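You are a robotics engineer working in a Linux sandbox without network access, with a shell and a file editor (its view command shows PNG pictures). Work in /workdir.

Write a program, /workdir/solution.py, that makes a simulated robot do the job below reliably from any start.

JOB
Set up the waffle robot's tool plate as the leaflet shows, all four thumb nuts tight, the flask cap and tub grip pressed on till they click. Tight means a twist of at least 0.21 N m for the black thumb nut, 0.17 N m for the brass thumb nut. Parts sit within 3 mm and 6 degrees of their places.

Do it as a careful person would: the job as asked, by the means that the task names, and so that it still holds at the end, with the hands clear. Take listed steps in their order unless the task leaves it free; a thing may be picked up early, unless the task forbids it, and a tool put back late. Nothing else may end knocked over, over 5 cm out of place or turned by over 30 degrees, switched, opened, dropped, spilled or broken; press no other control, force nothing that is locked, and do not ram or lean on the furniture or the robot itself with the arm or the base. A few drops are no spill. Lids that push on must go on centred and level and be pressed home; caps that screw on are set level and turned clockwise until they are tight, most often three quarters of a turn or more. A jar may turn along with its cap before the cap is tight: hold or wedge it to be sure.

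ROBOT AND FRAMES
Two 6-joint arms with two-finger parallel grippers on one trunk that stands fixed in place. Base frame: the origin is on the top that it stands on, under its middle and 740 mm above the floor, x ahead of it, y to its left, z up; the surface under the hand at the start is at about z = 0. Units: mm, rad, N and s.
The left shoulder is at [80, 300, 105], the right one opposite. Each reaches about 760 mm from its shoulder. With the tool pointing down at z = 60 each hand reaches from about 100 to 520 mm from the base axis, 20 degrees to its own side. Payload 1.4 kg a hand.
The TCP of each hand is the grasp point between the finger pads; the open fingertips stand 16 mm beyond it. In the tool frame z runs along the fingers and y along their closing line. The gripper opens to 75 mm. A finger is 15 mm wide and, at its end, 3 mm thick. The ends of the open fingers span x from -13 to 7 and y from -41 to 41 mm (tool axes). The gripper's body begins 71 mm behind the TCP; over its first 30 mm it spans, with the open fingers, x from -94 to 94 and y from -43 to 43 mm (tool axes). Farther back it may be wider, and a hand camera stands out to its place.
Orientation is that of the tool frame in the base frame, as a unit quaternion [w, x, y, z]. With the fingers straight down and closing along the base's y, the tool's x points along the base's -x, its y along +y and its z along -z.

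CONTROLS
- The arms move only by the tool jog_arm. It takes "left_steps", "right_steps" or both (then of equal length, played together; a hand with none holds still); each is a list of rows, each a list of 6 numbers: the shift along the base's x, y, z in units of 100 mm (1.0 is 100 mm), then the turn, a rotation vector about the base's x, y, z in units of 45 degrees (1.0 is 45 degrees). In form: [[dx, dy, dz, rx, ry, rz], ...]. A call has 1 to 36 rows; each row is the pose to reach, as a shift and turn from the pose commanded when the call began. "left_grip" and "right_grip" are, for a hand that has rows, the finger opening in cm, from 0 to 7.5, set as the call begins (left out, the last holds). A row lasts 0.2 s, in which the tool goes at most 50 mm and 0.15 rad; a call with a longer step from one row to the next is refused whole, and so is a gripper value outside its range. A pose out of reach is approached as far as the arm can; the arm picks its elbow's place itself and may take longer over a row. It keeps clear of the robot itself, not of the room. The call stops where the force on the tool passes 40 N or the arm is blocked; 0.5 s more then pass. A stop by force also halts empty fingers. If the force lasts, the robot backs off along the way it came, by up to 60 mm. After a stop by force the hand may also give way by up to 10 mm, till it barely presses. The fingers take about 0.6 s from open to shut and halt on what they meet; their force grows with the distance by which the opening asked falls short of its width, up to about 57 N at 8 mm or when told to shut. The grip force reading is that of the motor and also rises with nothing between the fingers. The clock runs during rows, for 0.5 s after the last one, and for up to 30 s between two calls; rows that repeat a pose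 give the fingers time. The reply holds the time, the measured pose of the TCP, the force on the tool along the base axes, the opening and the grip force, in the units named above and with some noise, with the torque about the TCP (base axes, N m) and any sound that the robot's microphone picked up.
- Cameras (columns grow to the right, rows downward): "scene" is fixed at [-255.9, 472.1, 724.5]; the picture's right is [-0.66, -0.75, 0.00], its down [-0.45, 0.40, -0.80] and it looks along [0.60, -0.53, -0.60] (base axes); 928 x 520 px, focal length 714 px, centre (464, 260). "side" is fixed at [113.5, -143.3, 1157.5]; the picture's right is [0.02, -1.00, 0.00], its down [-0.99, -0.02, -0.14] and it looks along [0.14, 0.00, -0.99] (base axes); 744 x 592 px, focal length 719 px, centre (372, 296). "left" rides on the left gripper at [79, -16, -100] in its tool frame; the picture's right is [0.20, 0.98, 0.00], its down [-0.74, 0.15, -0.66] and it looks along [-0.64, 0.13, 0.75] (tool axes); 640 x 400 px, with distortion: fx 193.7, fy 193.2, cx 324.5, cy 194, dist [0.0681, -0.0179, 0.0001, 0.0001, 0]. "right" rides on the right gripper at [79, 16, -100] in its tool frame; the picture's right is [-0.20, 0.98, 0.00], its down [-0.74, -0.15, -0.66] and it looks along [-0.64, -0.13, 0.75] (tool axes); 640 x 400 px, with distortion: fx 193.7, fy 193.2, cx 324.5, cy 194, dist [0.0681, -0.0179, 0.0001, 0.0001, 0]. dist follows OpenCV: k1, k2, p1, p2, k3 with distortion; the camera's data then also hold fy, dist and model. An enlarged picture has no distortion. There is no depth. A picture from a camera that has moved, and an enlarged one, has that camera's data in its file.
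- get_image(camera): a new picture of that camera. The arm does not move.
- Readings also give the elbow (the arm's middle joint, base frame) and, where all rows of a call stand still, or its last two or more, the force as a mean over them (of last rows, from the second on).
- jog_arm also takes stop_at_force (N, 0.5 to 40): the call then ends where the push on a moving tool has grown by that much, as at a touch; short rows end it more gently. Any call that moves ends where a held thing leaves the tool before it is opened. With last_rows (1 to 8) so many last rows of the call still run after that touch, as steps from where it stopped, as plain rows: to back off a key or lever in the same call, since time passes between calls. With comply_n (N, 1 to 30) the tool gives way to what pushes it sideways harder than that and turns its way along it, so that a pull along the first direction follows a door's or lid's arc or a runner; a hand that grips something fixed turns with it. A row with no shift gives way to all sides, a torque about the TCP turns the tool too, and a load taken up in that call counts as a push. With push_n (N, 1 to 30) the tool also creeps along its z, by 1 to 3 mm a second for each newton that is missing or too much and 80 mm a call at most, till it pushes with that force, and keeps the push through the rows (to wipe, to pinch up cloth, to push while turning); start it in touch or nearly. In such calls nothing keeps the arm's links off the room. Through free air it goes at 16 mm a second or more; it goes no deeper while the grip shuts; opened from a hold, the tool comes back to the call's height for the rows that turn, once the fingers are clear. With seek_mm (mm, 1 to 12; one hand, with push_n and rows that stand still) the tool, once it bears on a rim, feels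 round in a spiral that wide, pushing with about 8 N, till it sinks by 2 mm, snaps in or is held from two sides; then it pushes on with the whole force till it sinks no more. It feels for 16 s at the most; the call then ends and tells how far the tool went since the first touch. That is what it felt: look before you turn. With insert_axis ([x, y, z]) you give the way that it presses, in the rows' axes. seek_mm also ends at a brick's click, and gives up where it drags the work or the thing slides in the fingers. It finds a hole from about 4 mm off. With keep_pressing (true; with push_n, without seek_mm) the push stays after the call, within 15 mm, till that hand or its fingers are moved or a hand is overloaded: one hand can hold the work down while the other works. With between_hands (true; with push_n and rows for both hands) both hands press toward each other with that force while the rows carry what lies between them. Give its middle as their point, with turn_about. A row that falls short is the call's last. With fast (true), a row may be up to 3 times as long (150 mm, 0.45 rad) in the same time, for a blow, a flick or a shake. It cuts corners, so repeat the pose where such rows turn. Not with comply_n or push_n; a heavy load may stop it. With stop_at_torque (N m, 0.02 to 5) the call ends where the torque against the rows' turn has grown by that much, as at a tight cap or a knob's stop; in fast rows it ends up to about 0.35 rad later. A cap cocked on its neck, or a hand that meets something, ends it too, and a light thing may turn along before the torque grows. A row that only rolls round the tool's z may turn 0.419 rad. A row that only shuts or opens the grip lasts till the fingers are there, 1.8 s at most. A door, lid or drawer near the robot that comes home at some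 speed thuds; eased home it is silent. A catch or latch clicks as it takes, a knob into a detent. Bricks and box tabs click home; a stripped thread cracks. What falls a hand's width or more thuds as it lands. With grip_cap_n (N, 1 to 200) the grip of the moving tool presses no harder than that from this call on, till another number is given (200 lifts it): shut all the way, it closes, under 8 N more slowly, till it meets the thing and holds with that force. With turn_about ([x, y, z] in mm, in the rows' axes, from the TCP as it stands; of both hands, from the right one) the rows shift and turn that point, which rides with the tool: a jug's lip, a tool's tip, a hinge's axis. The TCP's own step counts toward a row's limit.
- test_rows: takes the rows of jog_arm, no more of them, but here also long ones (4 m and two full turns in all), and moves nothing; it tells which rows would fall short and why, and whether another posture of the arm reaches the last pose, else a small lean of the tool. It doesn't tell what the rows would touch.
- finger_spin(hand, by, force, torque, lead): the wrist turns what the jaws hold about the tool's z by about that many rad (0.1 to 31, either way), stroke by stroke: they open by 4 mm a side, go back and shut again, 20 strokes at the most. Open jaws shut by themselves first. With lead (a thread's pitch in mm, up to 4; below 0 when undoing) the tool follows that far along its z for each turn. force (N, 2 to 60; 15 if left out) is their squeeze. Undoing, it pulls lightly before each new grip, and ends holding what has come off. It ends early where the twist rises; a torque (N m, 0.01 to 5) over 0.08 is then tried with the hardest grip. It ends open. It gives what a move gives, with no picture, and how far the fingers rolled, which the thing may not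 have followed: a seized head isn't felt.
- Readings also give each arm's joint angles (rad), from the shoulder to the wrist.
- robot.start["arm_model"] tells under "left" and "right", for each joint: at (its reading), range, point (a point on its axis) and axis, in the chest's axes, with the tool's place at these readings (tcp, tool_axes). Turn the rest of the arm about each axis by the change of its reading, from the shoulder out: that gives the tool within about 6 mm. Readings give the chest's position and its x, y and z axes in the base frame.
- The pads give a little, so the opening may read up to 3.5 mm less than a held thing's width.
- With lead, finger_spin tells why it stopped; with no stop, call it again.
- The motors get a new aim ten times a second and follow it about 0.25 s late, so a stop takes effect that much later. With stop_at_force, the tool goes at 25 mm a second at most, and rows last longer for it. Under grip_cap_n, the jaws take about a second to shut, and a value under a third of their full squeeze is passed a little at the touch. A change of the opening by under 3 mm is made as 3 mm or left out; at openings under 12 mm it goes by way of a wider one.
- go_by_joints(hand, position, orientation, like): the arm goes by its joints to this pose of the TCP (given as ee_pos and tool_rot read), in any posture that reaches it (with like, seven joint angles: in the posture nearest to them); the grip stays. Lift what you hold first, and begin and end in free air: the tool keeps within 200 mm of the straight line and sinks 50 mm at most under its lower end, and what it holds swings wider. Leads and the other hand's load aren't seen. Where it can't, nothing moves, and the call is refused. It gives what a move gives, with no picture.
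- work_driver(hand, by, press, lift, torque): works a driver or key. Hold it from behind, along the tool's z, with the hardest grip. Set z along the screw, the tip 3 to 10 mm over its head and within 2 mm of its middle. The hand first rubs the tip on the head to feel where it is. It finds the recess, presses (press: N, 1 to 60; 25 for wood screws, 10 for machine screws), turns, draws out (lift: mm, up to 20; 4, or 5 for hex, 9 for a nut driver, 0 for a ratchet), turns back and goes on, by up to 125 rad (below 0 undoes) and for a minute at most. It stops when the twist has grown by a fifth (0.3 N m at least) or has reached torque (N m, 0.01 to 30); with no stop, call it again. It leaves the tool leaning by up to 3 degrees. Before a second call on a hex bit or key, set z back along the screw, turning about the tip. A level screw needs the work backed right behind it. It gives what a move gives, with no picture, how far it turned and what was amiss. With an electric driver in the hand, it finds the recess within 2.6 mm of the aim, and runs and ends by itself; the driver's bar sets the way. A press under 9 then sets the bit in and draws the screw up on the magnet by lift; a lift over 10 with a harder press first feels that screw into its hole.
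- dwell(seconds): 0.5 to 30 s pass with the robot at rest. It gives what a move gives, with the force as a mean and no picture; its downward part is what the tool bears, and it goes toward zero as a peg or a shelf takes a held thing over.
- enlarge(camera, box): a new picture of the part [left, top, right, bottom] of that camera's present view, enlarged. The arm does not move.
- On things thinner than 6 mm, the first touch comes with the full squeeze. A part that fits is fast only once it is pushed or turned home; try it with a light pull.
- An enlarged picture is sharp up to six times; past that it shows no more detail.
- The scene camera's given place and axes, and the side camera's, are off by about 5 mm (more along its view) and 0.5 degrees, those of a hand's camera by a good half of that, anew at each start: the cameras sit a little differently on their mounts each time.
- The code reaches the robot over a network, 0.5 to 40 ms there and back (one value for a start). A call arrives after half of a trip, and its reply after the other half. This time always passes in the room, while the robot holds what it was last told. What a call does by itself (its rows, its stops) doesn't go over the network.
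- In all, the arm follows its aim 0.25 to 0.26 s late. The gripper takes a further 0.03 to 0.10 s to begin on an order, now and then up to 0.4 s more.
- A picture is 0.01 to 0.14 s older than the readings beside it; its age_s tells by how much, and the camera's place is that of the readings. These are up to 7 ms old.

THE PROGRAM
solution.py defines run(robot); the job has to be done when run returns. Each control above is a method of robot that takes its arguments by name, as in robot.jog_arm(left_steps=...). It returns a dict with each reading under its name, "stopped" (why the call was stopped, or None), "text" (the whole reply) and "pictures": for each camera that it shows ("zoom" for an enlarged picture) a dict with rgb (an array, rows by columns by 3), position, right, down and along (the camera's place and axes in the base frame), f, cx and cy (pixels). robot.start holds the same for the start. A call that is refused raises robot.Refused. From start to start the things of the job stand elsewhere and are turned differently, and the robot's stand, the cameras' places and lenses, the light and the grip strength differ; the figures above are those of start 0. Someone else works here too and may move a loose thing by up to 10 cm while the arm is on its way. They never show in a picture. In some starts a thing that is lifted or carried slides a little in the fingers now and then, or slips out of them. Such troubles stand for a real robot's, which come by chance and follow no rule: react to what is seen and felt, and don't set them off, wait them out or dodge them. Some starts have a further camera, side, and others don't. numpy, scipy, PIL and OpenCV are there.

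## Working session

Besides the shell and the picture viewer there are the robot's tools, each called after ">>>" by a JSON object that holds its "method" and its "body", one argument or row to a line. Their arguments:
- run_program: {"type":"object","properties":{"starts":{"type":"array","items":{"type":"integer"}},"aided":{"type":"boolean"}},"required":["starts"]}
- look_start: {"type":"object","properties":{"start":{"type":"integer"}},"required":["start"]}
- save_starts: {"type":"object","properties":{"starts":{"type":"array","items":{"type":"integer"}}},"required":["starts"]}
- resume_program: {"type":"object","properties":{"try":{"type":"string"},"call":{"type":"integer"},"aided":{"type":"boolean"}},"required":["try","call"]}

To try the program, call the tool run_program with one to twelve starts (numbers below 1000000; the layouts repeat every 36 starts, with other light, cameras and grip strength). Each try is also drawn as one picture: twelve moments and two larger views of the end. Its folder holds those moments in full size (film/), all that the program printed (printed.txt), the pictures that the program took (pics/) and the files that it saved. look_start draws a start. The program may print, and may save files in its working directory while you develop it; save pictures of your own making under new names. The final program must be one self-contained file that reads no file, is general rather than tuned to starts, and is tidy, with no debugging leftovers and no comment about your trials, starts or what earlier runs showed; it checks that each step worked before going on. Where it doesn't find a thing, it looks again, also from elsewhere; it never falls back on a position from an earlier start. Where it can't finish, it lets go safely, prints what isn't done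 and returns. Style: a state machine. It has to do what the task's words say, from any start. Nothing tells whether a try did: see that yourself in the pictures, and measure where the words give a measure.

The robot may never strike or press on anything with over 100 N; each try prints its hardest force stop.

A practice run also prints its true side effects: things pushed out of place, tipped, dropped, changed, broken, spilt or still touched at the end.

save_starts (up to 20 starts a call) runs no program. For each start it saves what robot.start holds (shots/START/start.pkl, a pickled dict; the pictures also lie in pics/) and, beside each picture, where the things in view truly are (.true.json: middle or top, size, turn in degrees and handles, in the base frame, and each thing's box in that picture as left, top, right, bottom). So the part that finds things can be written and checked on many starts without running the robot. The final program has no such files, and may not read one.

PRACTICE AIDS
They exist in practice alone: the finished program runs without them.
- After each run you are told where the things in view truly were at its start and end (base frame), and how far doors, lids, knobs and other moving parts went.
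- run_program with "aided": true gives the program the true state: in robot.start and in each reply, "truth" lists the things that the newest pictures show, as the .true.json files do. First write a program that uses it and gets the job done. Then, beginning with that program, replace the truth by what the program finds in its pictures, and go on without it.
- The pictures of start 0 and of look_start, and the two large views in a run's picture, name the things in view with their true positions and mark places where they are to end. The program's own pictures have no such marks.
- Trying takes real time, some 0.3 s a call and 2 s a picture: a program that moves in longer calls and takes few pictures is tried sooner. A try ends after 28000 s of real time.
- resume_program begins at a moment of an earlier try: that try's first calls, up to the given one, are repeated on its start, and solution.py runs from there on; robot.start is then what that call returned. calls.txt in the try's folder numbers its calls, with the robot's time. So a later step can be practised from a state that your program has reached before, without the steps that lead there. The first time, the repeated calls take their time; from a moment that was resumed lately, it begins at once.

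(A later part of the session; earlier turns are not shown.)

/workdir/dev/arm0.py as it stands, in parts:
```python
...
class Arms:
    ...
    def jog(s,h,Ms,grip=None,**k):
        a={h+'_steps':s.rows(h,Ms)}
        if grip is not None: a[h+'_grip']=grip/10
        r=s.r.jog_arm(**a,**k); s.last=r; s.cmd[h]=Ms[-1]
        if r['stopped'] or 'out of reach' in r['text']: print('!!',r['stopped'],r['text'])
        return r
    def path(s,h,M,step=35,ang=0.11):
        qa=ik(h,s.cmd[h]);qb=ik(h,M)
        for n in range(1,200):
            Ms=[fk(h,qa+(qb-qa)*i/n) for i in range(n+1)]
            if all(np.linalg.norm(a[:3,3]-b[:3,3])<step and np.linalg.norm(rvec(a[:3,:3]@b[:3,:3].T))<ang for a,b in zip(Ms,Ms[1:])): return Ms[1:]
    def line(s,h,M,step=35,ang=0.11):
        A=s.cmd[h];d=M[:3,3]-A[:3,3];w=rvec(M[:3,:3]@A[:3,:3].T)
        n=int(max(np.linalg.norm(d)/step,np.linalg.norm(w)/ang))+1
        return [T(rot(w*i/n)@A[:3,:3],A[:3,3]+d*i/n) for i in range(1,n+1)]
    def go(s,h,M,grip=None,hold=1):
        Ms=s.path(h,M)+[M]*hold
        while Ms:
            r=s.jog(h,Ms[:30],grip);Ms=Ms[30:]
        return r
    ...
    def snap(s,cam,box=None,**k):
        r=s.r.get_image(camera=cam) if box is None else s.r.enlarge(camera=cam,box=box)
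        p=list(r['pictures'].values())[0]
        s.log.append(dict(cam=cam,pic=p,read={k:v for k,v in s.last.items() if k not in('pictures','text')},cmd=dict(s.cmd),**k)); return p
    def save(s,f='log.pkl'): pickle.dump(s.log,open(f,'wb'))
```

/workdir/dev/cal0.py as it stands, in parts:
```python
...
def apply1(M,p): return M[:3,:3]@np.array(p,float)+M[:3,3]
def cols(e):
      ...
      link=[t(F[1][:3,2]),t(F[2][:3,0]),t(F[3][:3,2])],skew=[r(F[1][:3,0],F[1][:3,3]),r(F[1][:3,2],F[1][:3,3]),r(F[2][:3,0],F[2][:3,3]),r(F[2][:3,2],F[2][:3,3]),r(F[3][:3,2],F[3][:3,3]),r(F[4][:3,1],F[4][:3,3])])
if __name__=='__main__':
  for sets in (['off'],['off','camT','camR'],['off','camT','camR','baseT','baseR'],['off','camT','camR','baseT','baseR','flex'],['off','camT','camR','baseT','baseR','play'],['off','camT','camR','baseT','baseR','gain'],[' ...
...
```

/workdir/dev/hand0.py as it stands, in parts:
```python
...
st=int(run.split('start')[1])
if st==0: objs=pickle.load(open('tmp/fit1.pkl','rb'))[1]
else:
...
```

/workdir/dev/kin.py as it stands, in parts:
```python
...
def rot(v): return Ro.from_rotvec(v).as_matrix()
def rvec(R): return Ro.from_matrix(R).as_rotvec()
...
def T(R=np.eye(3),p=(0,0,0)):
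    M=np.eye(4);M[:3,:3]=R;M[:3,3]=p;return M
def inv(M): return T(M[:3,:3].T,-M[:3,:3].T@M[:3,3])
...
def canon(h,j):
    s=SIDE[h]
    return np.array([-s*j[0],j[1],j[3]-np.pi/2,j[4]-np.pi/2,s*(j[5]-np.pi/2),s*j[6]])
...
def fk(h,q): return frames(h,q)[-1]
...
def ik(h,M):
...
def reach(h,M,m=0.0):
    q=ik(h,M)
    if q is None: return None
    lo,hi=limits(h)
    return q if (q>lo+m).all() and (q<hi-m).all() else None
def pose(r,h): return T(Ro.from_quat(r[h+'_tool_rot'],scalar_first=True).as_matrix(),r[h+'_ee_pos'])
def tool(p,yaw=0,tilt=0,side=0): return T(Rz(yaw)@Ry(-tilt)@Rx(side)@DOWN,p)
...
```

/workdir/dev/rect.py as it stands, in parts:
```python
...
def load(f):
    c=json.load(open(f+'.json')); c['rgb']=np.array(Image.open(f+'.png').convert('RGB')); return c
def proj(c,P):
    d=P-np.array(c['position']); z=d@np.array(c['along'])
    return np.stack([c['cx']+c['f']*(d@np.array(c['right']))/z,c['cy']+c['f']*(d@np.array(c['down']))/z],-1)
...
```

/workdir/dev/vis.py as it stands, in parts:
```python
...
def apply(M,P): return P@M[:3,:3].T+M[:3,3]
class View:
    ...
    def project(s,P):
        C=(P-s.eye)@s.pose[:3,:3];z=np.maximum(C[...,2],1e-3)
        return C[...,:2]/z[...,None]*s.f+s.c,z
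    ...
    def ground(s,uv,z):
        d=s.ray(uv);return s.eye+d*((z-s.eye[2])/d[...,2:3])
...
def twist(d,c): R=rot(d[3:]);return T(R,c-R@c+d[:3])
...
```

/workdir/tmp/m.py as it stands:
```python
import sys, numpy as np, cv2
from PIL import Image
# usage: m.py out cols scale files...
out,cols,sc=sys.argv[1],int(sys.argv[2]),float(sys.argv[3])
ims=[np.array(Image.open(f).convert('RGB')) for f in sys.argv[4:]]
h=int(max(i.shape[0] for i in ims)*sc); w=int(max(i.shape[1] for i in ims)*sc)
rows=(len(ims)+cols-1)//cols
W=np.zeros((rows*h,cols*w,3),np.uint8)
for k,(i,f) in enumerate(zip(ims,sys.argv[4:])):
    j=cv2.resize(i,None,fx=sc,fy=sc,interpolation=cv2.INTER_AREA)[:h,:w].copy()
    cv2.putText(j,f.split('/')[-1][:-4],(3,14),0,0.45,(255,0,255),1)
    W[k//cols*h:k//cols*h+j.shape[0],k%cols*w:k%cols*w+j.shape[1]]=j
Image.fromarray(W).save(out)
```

```bash
cd /workdir && cat > solution.py <<'EOF'
import sys,os; sys.path.insert(0,'/workdir/dev')
from arm0 import *
from rect import proj
np.set_printoptions(precision=2,suppress=True,linewidth=200)
def run(robot):
    out=open('out.txt','w')
    def P(*a): print(*a,file=out)
    A=Arms(robot); h='right'
    A.go('left',tool((150,560,150),1.2,0.2))
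    c=robot.start['pictures']['scene']; eye=np.array(c['position'])
    def zoom(p,k):
        u,v=proj(c,np.array(p)); A.snap('scene',[u-464/k,v-260/k,u+464/k,v+260/k])
    p=np.array([330,-120,150.]); d=(p-eye)/np.linalg.norm(p-eye)
    for name,ax in (('y',1),('y',-1),('x',1),('x',-1)):
        z=np.array([0,0,-1.]);z-=d*(z@d);z/=np.linalg.norm(z)
        best=None
        for a in np.radians(np.arange(-90,91,10)):
            zz=rot(d*a)@z
            R=np.c_[np.cross(d*ax,zz),d*ax,zz] if name=='y' else np.c_[d*ax,np.cross(zz,d*ax),zz]
            M=T(R,p)
            if reach(h,M,.05) is not None and zz[2]<-.4 and (best is None or abs(a)<best[0]): best=(abs(a),M)
        P(name,ax,best is not None)
        if best is None: continue
        M=best[1]
        for g in (75,30):
            A.go(h,M,grip=g,hold=4); zoom(p-M[:3,2]*30,6)
            if g==75: zoom(p-M[:3,2]*110,2)
    M=tool((330,-150,60),0.4)
    A.go(h,tool((330,-150,130),0.4))
    A.go(h,M,hold=2)
    for g in (75,50,30,12,0):
        r=A.jog(h,[M]*6,grip=g);P('gap',g,r['right_finger_gap'],r['right_gripper_force']);A.snap(h,[170,80,470,268])
    for ax in range(3):
        for s in (.5,.5,.5,.5,.5,.5,-.5,-.5,-.5,-.5,-.5,-.5,-.5,-.5,.5,.5):
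            M=M.copy();M[ax,3]+=s;r=A.jog(h,[M]*2);Q=pose(r,h)
            P('step',ax,s,Q[:3,3]-M[:3,3],np.degrees(rvec(Q[:3,:3]@M[:3,:3].T)),r['right_force'])
    r=robot.dwell(seconds=3);Q=pose(r,h);P('dwell',Q[:3,3]-M[:3,3])
    rng=np.random.default_rng(0)
    for k in range(8):
        M=tool(np.array([330,-150,60])+rng.uniform(-20,20,3),.4+rng.uniform(-.5,.5));r=A.go(h,M);Q=pose(r,h);e0=np.r_[Q[:3,3]-M[:3,3],np.degrees(rvec(Q[:3,:3]@M[:3,:3].T))]
        q=ik(h,M);amp=np.radians([.3,.5,.6,.7,.5,.6])
        r=A.jog(h,[fk(h,q+amp*s) for s in (2,2,-1.6,-1.6,1.3,1.3,-1.1,-1.1,.9,.9,-.7,-.7,.5,.5,0,0)]);Q=pose(r,h)
        P('dither',e0,np.r_[Q[:3,3]-M[:3,3],np.degrees(rvec(Q[:3,:3]@M[:3,:3].T))])
    M=tool((330,-150,36),0.4);A.go(h,M)
    for k in range(14):
        M=M.copy();M[2,3]-=1.5;r=A.jog(h,[M]*2);Q=pose(r,h);P('down',M[2,3],Q[:3,3],r['right_force'],r['right_moment'],r['stopped'])
        if r['stopped']: break
    M=tool((330,-150,40),0.4);r=A.jog(h,A.line(h,M)+[M]);P(r['text'])
    r=A.jog(h,[M]*15,push_n=15);P(r['text'])
    r=A.jog(h,[M]*3);P(r['text'])
    M2=M.copy();M2[2,3]+=15;r=A.jog(h,[M2]*3);P(r['text'])
    M2=M.copy();M2[2,3]-=20;r=A.jog(h,A.line(h,M2,4),stop_at_force=6);P(r['text'])
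    r=A.jog(h,[M2]*3);P(r['text'])
    A.save()
EOF
```

```text
(no output)
```

>>> {"method": "run_program", "body": {
  "starts": [0]
}}

```text
start 0: the program ran to its end; ended at 152 s after 115 calls; force stops 0; side effects: none; picture: runs/006_start0/film.png
truly, at the start (base frame, mm): fork dock middle [314.0, 127.0, 6.0], turned 166.0 degrees; flask holder middle [141.0, -54.0, 18.0], turned -163.0 degrees; tub cradle middle [271.0, -405.0, 8.0], turned 98.0 degrees; fork body middle [505.0, -20.0, 23.0], turned 155.0 degrees; fork skewer middle [426.0, 231.0, 6.0], turned -14.0 degrees; fork skewer middle [514.0, 221.0, 6.0], turned -39.0 degrees; fork clamp middle [475.0, 112.0, 8.0], turned -95.0 degrees; small flask middle [545.0, -540.0, 46.0], turned 49.0 degrees; small batter tub middle [212.0, -540.0, 23.0], turned -19.0 degrees; corded pull block middle [476.0, -190.0, 16.0], turned -13.0 degrees; oil brush middle [542.0, -457.0, 36.0], turned -129.0 degrees; black thumb nut middle [479.0, 48.0, 8.0], turned -101.0 degrees; black thumb nut middle [216.0, 111.0, 8.0], turned 154.0 degrees; black thumb nut middle [158.0, -241.0, 8.0], turned -20.0 degrees; brass thumb nut middle [507.0, -111.0, 8.0], turned -60.0 degrees; flask cap middle [437.0, -118.0, 9.0], turned -78.0 degrees
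truly, at the end (base frame, mm): fork dock middle [314.0, 127.0, 6.0], turned 166.0 degrees; flask holder middle [141.0, -54.0, 18.0], turned -163.0 degrees; tub cradle middle [271.0, -405.0, 8.0], turned 98.0 degrees; fork body middle [505.0, -20.0, 23.0], turned 155.0 degrees; fork skewer middle [426.0, 231.0, 6.0], turned -14.0 degrees; fork skewer middle [514.0, 221.0, 6.0], turned -39.0 degrees; fork clamp middle [475.0, 112.0, 8.0], turned -95.0 degrees; small flask middle [545.0, -540.0, 46.0], turned 49.0 degrees; small batter tub middle [212.0, -540.0, 23.0], turned -19.0 degrees; corded pull block middle [476.0, -190.0, 16.0], turned -13.0 degrees; oil brush middle [542.0, -457.0, 36.0], turned -129.0 degrees; black thumb nut middle [479.0, 48.0, 8.0], turned -101.0 degrees; black thumb nut middle [216.0, 111.0, 8.0], turned 154.0 degrees; black thumb nut middle [158.0, -241.0, 8.0], turned -20.0 degrees; brass thumb nut middle [507.0, -111.0, 8.0], turned -60.0 degrees; flask cap middle [437.0, -118.0, 9.0], turned -78.0 degrees
!! stopped in row 4 (right hand): the force on the tool changed by as much as was asked; the commanded pose now lies on the row's line, as far along as the tool got t: 151.3
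left_ee_pos: [149.6, 559.2, 149.2]
left_tool_rot: [0.081, -0.563, 0.82, 0.057]
left_force: [0.3, 0.3, -1.1]
left_moment: [0.01, -0.02, 0.02]
left_finger_gap: 75.0
left_gripper_force: 0.0
left_joint angles: [-1.236, -0.003, 0.0, 1.717, 1.23, 1.567, -0.033]
left_elbow: [65.9, 318.0, 369.0]
right_ee_pos: [330.0, -150.3, 28.5]
right_tool_rot: [0.001, -0.197, 0.98, 0.0]
right_force: [-0.1, -0.8, 1.4]
right_moment: [-0.05, 0.0, -0.01]
right_finger_gap: 0.0
right_gripper_force: 43.5
right_joint angles: [0.492, 0.363, 0.0, 1.784, 0.993, 1.571, 0.096]
right_elbow: [160.1, -246.1, 352.0]
right joints allow a turn about the tool's z of: [1.92, -2.269]
chest position: [0.0, -0.1, 104.9]
chest axes: [[1.0, 0.0, 0.0], [0.0, 1.0, 0.0], [0.0, 0.0, 1.0]]
stopped in row 4 (right hand): the force on the tool changed by as much as was asked; the commanded pose now lies on the row's line, as far along as the tool got
```

```bash
cd /workdir; D=$(ls -d runs/* | tail -1); grep -v -e '^left' -e chest -e elbow -e 'joint' $D/out.txt | cut -c1-200 | awk '!/^step/ || NR%2==0'; python3 tmp/m.py tmp/a.png 3 0.68 $(ls $D/pics/*zoom.png | head -11)
```

```text
y 1 False
y -1 True
x 1 True
x -1 True
gap 75 75.0 0.1
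gap 50 50.0 0.1
gap 30 30.0 0.0
gap 12 12.0 0.1
gap 0 0.0 43.7
step 0 0.5 [0.2 0.  0.7] [-0.05  0.22 -0.19] [-3.5, -1.5, -0.5]
step 0 0.5 [0.1 0.  1.1] [-0.02  0.11 -0.19] [-3.2, -0.9, -0.5]
step 0 0.5 [0.1 0.1 1.1] [-0.02  0.11 -0.32] [-3.5, -0.8, -1.5]
step 0 -0.5 [0.1 0.4 0.9] [-0.02  0.11 -0.32] [-2.0, -0.3, 0.0]
step 0 -0.5 [0.4 0.  0.4] [-0.05  0.22 -0.32] [2.2, 1.2, 0.7]
step 0 -0.5 [-0.3 -0.4 -0.2] [-0.18  0.31 -0.19] [2.7, 2.0, 0.1]
step 0 -0.5 [ 0.1 -0.5 -0.2] [-0.2   0.43 -0.07] [4.7, 1.7, 0.9]
step 0 0.5 [-0.7 -1.  -0.6] [-0.2   0.43 -0.07] [3.2, 1.6, -0.1]
step 1 0.5 [-0.2 -0.6  0. ] [-0.07  0.34 -0.07] [-2.2, -1.9, -1.7]
step 1 0.5 [ 0.4 -0.9  0.6] [-0.05  0.22 -0.07] [-2.9, -2.3, -1.5]
step 1 0.5 [ 0.  -1.2  0.6] [-0.02  0.11  0.04] [-1.7, -2.3, -0.8]
step 1 -0.5 [ 0.6 -0.5  1. ] [-0.02  0.11  0.04] [-1.4, -1.3, 0.1]
step 1 -0.5 [-0.4 -0.3  0.3] [-0.05  0.22  0.04] [2.2, 0.8, 0.6]
step 1 -0.5 [0.3 0.  0.4] [-0.05  0.22 -0.07] [-1.7, 0.1, -0.1]
step 1 -0.5 [0.2 0.1 0. ] [-0.18  0.31 -0.19] [2.0, 2.0, 0.4]
step 1 0.5 [0.2 0.1 0. ] [-0.18  0.31 -0.19] [2.5, 1.0, -0.3]
step 2 0.5 [ 0.3  0.1 -0.4] [-0.18  0.31 -0.19] [-2.2, -0.7, -0.2]
step 2 0.5 [ 0.2  0.1 -1.1] [-0.05  0.22 -0.19] [-0.3, -0.7, -1.9]
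step 2 0.5 [ 0.1  0.3 -1. ] [-0.05  0.22 -0.19] [-0.7, 0.3, -1.6]
step 2 -0.5 [ 0.4  0.5 -0.1] [-0.05  0.22 -0.19] [-0.2, 0.2, -2.6]
step 2 -0.5 [0.  0.1 0.3] [-0.16  0.2  -0.19] [2.3, 0.6, 0.9]
step 2 -0.5 [-0.3  0.   0.8] [-0.16  0.2  -0.19] [2.0, 1.1, 1.6]
step 2 -0.5 [-0.3 -0.6  1.1] [-0.16  0.2  -0.32] [2.9, 1.2, 1.2]
step 2 0.5 [-0.2 -0.1  0.9] [-0.16  0.2  -0.19] [-0.3, 1.2, 1.3]
dwell [-0.3 -0.1  0.3]
dither [-0.58 -0.29 -0.34 -0.1   0.23  0.31] [-0.68  0.01 -0.24 -0.1   0.23  0.08]
dither [ 0.57  0.09  0.53  0.04 -0.11 -0.43] [-0.93 -0.91 -0.47 -0.22  0.29  0.04]
dither [ 1.06 -0.   -0.53 -0.11  0.01  0.41] [-0.34 -0.   -0.53 -0.1   0.23 -0.04]
dither [-0.5  -1.34 -0.19 -0.13  0.34 -0.32] [-0.2  -0.74  0.11 -0.13  0.45 -0.09]
dither [-1.03 -0.56  0.81 -0.19  0.43 -0.3 ] [-0.33  0.04  0.31 -0.02  0.11  0.15]
dither [ 1.67  0.23  0.48  0.17 -0.19 -0.14] [-0.73 -0.87 -0.02 -0.2   0.3   0.08]
dither [ 0.98 -0.15  0.41  0.05 -0.1  -0.41] [-0.32  0.35 -0.39 -0.15  0.05 -0.05]
dither [-0.72 -0.52  0.06 -0.15  0.21  0.47] [-1.12 -0.22 -0.84 -0.16  0.32 -0.  ]
down 34.5 [ 329.9 -150.9   34.3] [3.1, 1.9, 1.0] [-0.04, 0.01, -0.06] None
down 33.0 [ 330.2 -150.7   33.8] [0.7, 1.3, 1.4] [-0.07, 0.04, -0.05] None
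down 31.5 [ 330.7 -150.5   32.7] [-0.1, 0.5, 1.6] [-0.03, 0.01, -0.05] None
down 30.0 [ 330.1 -151.3   31.3] [0.4, 0.1, 1.9] [-0.01, 0.01, -0.02] None
down 28.5 [ 329.9 -151.    29.4] [-2.6, -2.4, 1.1] [-0.01, 0.03, -0.04] None
down 27.0 [ 330.3 -150.6   28.9] [-0.4, -0.2, 2.2] [-0.04, -0.01, -0.02] None
down 25.5 [ 330.2 -151.1   28.1] [3.4, 1.8, 5.0] [-0.05, 0.07, -0.07] None
down 24.0 [ 330.1 -150.9   27.7] [1.2, 0.3, 9.4] [-0.04, 0.08, -0.04] None
down 22.5 [ 330.  -150.9   27.4] [2.3, 1.9, 12.3] [-0.1, 0.06, -0.05] None
down 21.0 [ 329.8 -150.8   27.2] [4.5, 1.6, 17.0] [-0.09, 0.14, -0.05] None
down 19.5 [ 329.7 -150.7   27. ] [4.1, 1.6, 17.9] [-0.08, 0.1, -0.05] None
down 18.0 [ 329.1 -151.    26.4] [3.4, 2.2, 22.7] [-0.05, 0.07, -0.01] None
down 16.5 [ 329.  -151.2   26.1] [2.7, 0.6, 23.7] [-0.05, 0.01, -0.08] None
down 15.0 [ 328.2 -151.7   25. ] [0.7, 0.0, 24.5] [-0.06, 0.02, -0.01] None
t: 144.2
right_ee_pos: [329.9, -150.5, 38.9]
right_tool_rot: [-0.001, -0.197, 0.98, 0.0]
right_force: [0.9, -0.3, -3.0]
right_moment: [-0.03, -0.03, -0.01]
right_finger_gap: 0.0
right_gripper_force: 44.1
t: 147.7
right_ee_pos: [329.5, -150.4, 26.9]
right_tool_rot: [0.001, -0.197, 0.98, 0.0]
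right_force: [1.6, 0.2, 15.5]
right_mean force: [2.12, 0.6, 14.01]
right_moment: [-0.04, 0.01, -0.01]
right_finger_gap: 0.0
right_gripper_force: 44.0
t: 148.8
right_ee_pos: [329.5, -150.4, 26.9]
right_tool_rot: [0.001, -0.197, 0.98, 0.0]
right_force: [1.6, 1.3, 15.3]
right_mean force: [1.49, 0.4, 15.3]
right_moment: [-0.04, 0.06, -0.04]
right_finger_gap: 0.0
right_gripper_force: 44.0
t: 149.9
right_ee_pos: [330.1, -150.5, 34.6]
right_tool_rot: [-0.001, -0.197, 0.98, 0.0]
right_force: [0.6, 0.5, -1.8]
right_mean force: [0.12, 0.19, -2.22]
right_moment: [-0.03, -0.05, -0.02]
right_finger_gap: 0.0
right_gripper_force: 43.7
t: 151.3
right_ee_pos: [330.0, -150.3, 28.5]
right_tool_rot: [0.001, -0.197, 0.98, 0.0]
right_force: [-0.1, -0.8, 1.4]
right_moment: [-0.05, 0.0, -0.01]
right_finger_gap: 0.0
right_gripper_force: 43.5
stopped in row 4 (right hand): the force on the tool changed by as much as was asked; the commanded pose now lies on the row's line, as far along as the tool got
t: 152.4
right_ee_pos: [330.0, -150.3, 28.5]
right_tool_rot: [0.001, -0.197, 0.98, 0.0]
right_force: [-1.4, -2.0, -0.1]
right_mean force: [-1.12, -0.57, 0.79]
right_moment: [0.02, -0.03, -0.02]
right_finger_gap: 0.0
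right_gripper_force: 43.8
```

View /workdir/tmp/a.png

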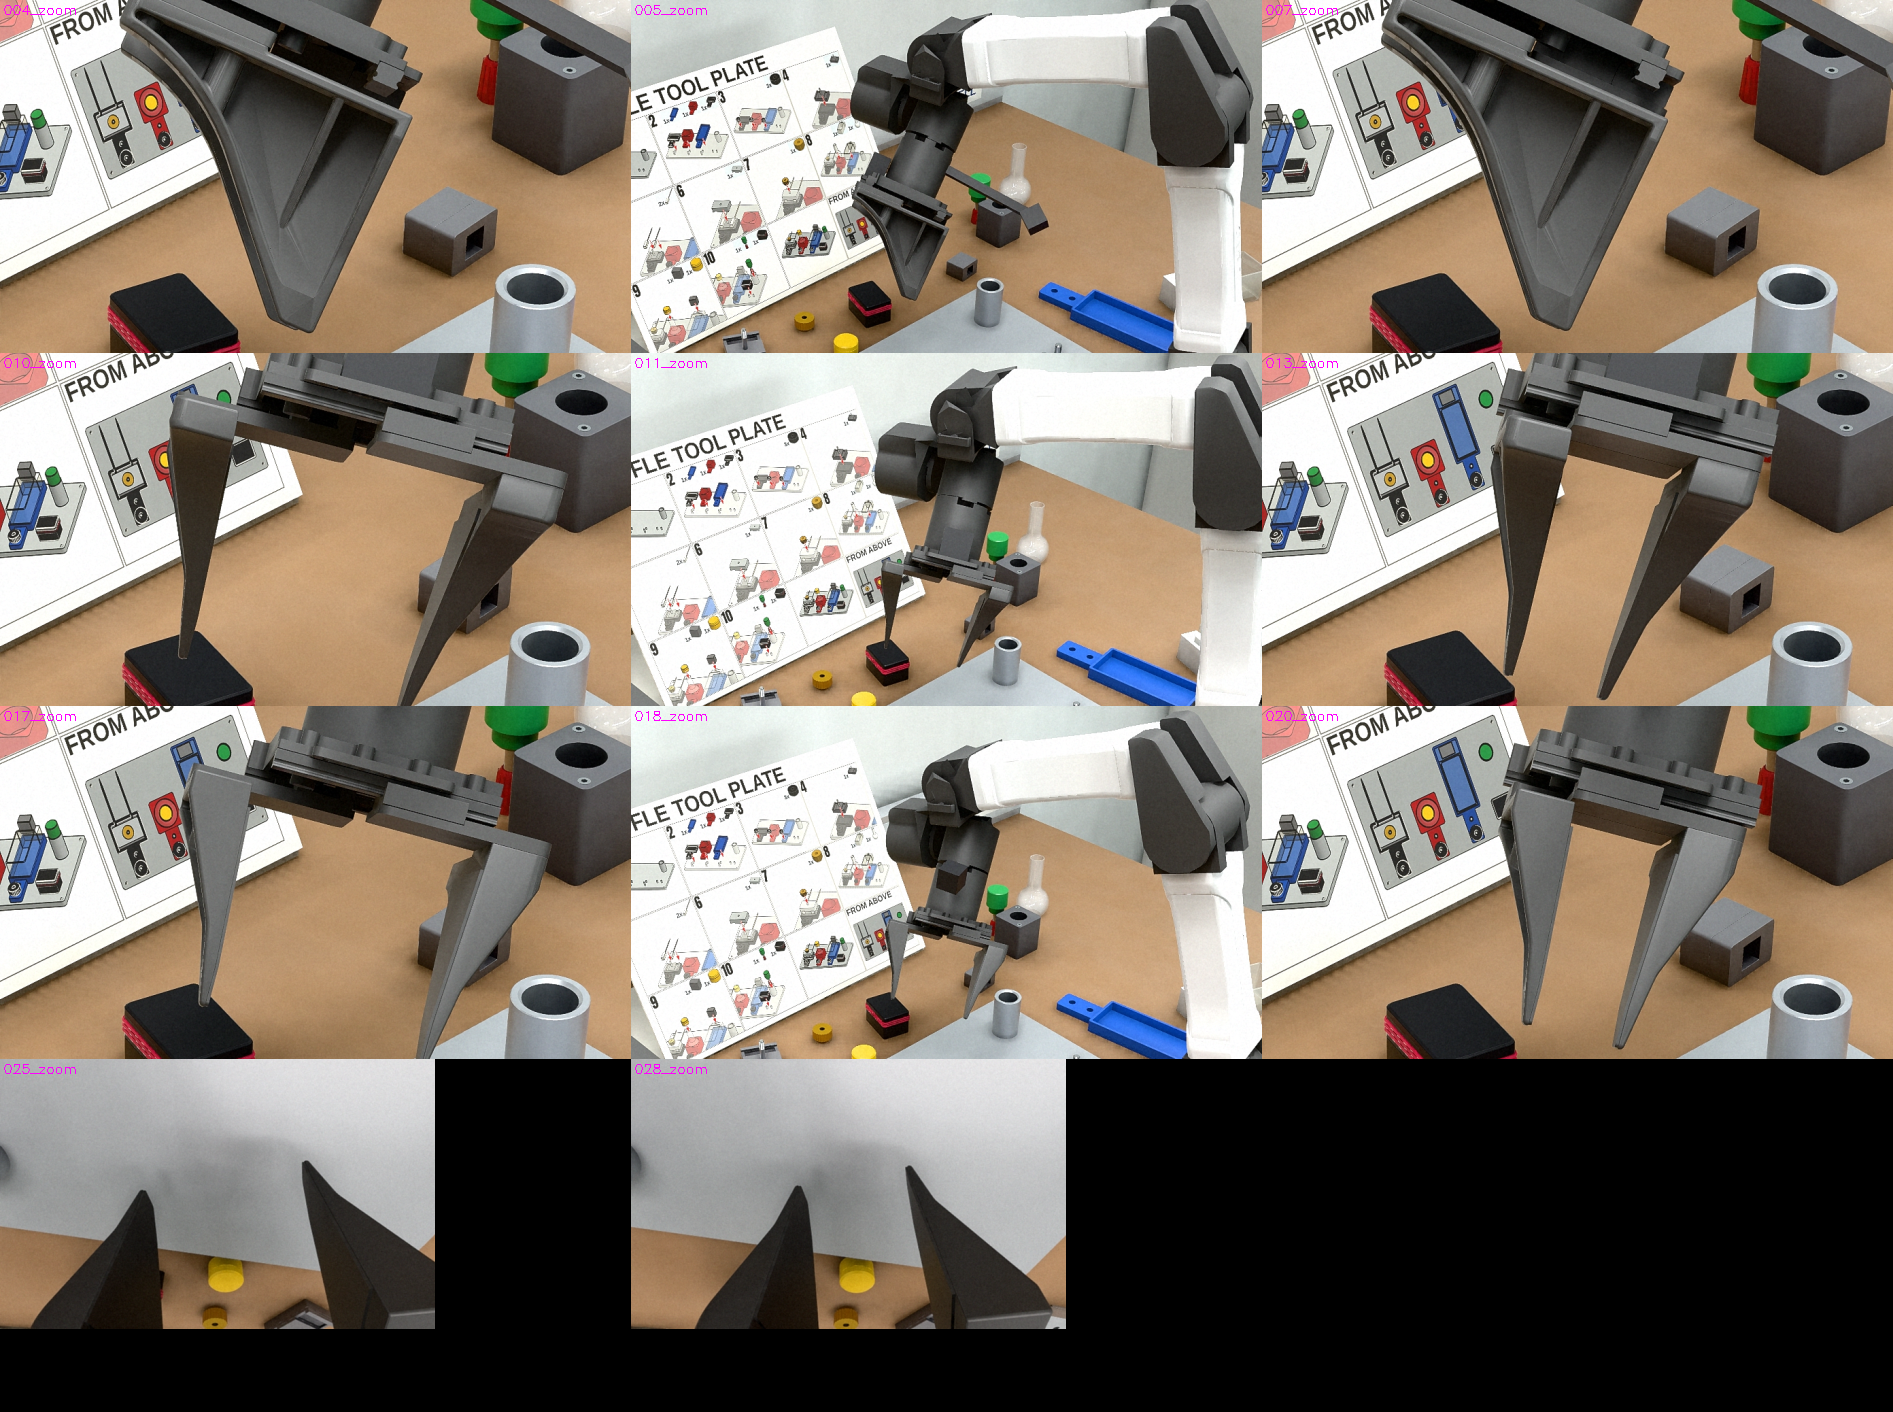

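```bash
cd /workdir && cat > dev/fing0.py <<'EOF'
from fit0 import *
from cal0 import cols,apply1
sets=['off','camT','camR','baseT','baseR','gplay']
D=pickle.load(open('tmp/hand_0.pkl','rb'));h='right'
E=[e for e in D if e['h']==h];W=np.r_[[1/.3]*3,[1/np.radians(.1)]*3]
A=np.vstack([np.array([c for s in sets for c in cols(e)[s]]).T*W[:,None] for e in E]);y=[]
for e in E:
    X=e['cam']@inv(e['given']);c=e['read'][:3,3];y.append(np.r_[apply1(X,c)-c,rvec(X[:3,:3])]*W)
sig=np.concatenate([[{'off':2,'camT':3,'camR':.5,'baseT':5,'baseR':1}.get(s,1)]*len(cols(E[0])[s]) for s in sets])
x=np.linalg.solve(A.T@A+np.diag(1/sig**2),A.T@np.concatenate(y));print(x)
def true(l,cam=False):
    R=pose(l['read'],h);e=dict(h=h,q=canon(h,l['read'][h+'_joint angles']),read=R,cmd=l['cmd'][h],given=R@T(p=(79,16,-100)))
    xx=x.copy()
    if not cam: xx[6:11]=0
    return twist(np.array([c for s in sets for c in cols(e)[s]]).T@xx,R[:3,3])
log=pickle.load(open('runs/006_start0/log.pkl','rb'));cam=pickle.load(open('tmp/fit1.pkl','rb'))[2][0]
def rect(l,axes,fixed,ra,rb,sc):
    v=View(l['pic']);v.pose=cam;M=true(l)@pose(l['read'],h)
    a=np.arange(ra[0],ra[1],1/sc);b=np.arange(rb[0],rb[1],1/sc);P=np.full((len(b),len(a),3),float(fixed));P[...,axes[0]]=a[None];P[...,axes[1]]=b[:,None]
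    uv=v.project(apply(M,P))[0].astype(np.float32);im=cv2.remap((255*(v.rgb/255)**.6).astype(np.uint8),uv[...,0],uv[...,1],cv2.INTER_CUBIC)
    st=10 if sc>3 else 50
    for t in range(-300,300,st):
        if ra[0]<t<ra[1]: u=int((t-ra[0])*sc);im[::3,u]=(0,255,255);cv2.putText(im,str(t),(u-12,12),0,.4,(255,0,0),1)
        if rb[0]<t<rb[1]: u=int((t-rb[0])*sc);im[u,::3]=(0,255,255);cv2.putText(im,str(t),(0,u-2),0,.4,(255,0,0),1)
    return im
if __name__=='__main__':
    s=np.sign(apply(inv(pose(log[0]['read'],h)),cam[:3,3])[1])
    ims=[rect(log[2],(0,2),s*15,(-100,20),(-100,25),5.2),rect(log[6],(1,2),0,(-65,65),(-100,25),5.2),rect(log[1],(0,2),0,(-140,120),(-290,35),2)]
    Image.fromarray(np.hstack([i[:650] for i in ims])).save('tmp/a.png')
EOF
python3 dev/fing0.py
```

```text
[-0.72  0.45  0.23 -0.8   2.9   4.07 -3.17 -0.01  1.28 -0.   -0.22 -0.53 -2.51  1.54 -0.29 -0.7   0.06  0.09  0.13  0.07]
```

View /workdir/tmp/a.png

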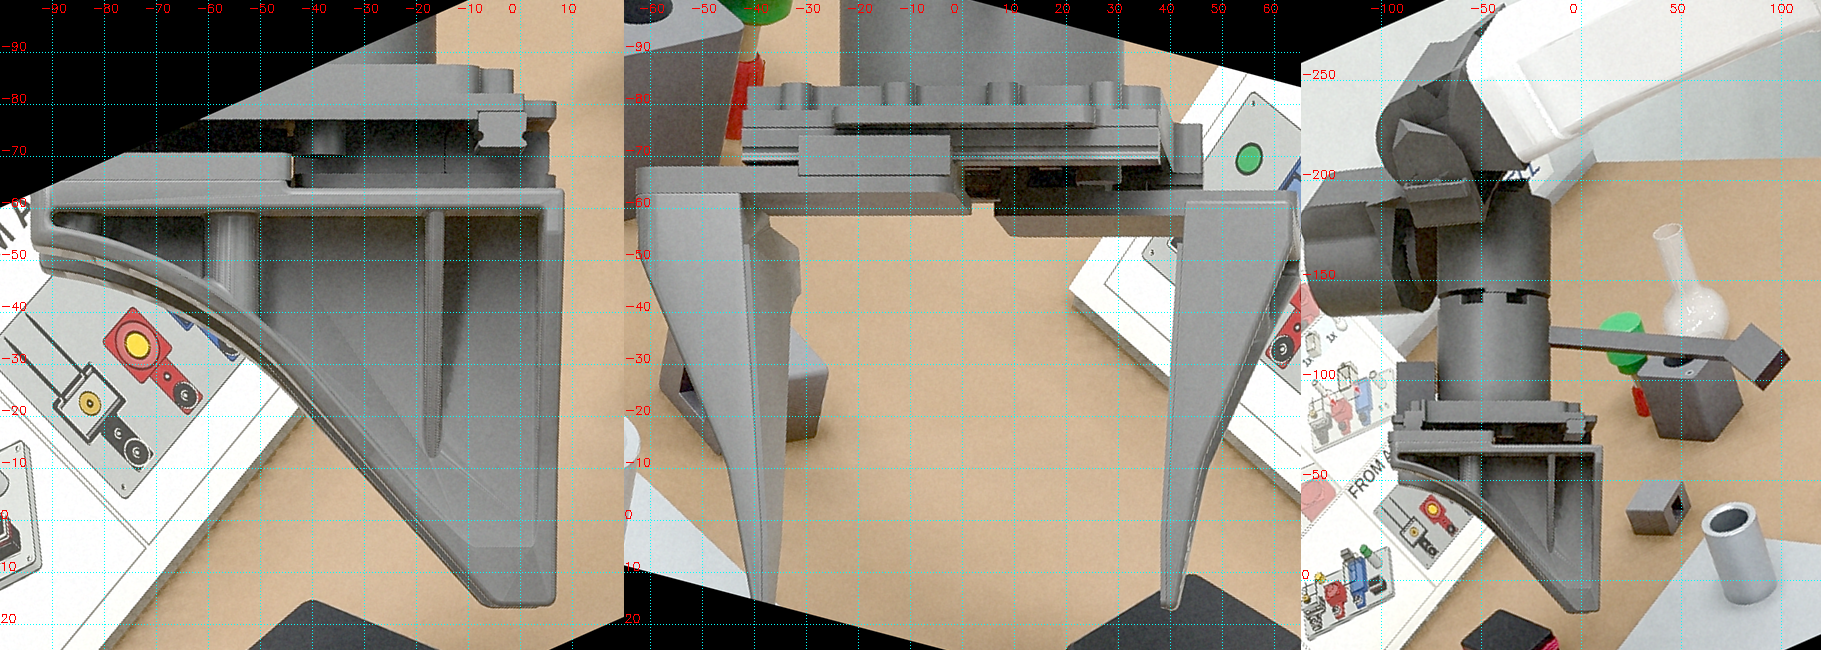

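```bash
cd /workdir && cat > tmp/l.py <<'EOF'
import sys; sys.path.insert(0,'dev')
from fit0 import *
_,objs,cams=pickle.load(open('tmp/fit1.pkl','rb'))
D='runs/004_start0/pics/'
def V(f,c): v=View(load(f)); v.pose=cams[c]; return v
bl=V(D+'006_zoom',0).ground(np.array([68/.68,(622-353)/.68]),0); br=V(D+'012_zoom',0).ground(np.array([225/.68,(1162-1059)/.68]),0)
print(bl,br,np.linalg.norm(bl-br))
v=V('runs/002_start0/pics/007_zoom',0)
for uv,b in (((156,175),bl),((628,24),br)):
    d=v.ray(np.array(uv,float)); print(v.eye+d*(b[1]-v.eye[1])/d[1])
print(objs[16][1][:3,3])
# leaflet foot corners and plate corners read from the side montages
pts={1:((938,176),(1143,142),(1186,201),(1206,297)),2:((250,807),(None),(291,862),(345,932)),3:((1096,741),(1282,840),(1093,821),(1034,898)),4:((366,143),(563,249),(326,212),(261,298)),5:((1260,225),(1262,423),(1186,232),(1094,230)),6:((426,1070),(199,1068),(400,976),(401,870)),7:((985,757),(1157,691),(1017,814),(1041,895))}
for s,P in pts.items():
    v=View(pickle.load(open(f'shots/{s}/start.pkl','rb'))['pictures']['side']);k=s%4;o=np.array([k%2*744,k//2*592])
    print(s,[np.round(v.ground(np.array(p)-o,0 if i<2 else 12)[:2]) for i,p in enumerate(P) if p])
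EOF
python3 tmp/l.py
```

```text
[569.19  67.28   0.  ] [ 579.89 -355.71    0.  ] 423.12811994512583
[728.51  67.28 258.46]
[ 734.4  -355.71  260.31]
[ 314.73 -150.01    0.  ]
1 [array([571., 444.]), array([548.,  22.]), array([404., -31.]), array([208., -23.])]
2 [array([570., -87.]), array([403., -83.]), array([207., -84.])]
3 [array([577., 130.]), array([ 604., -304.]), array([419.,  24.]), array([224.,  23.])]
4 [array([577., -58.]), array([ 608., -481.]), array([415., -80.]), array([214., -79.])]
5 [array([576.,  47.]), array([ 570., -375.]), array([413.,  22.]), array([215.,  22.])]
6 [array([597., 275.]), array([ 593., -150.]), array([421., 226.]), array([223., 228.])]
7 [array([561., 459.]), array([599.,  39.]), array([409., 424.]), array([220., 422.])]
```

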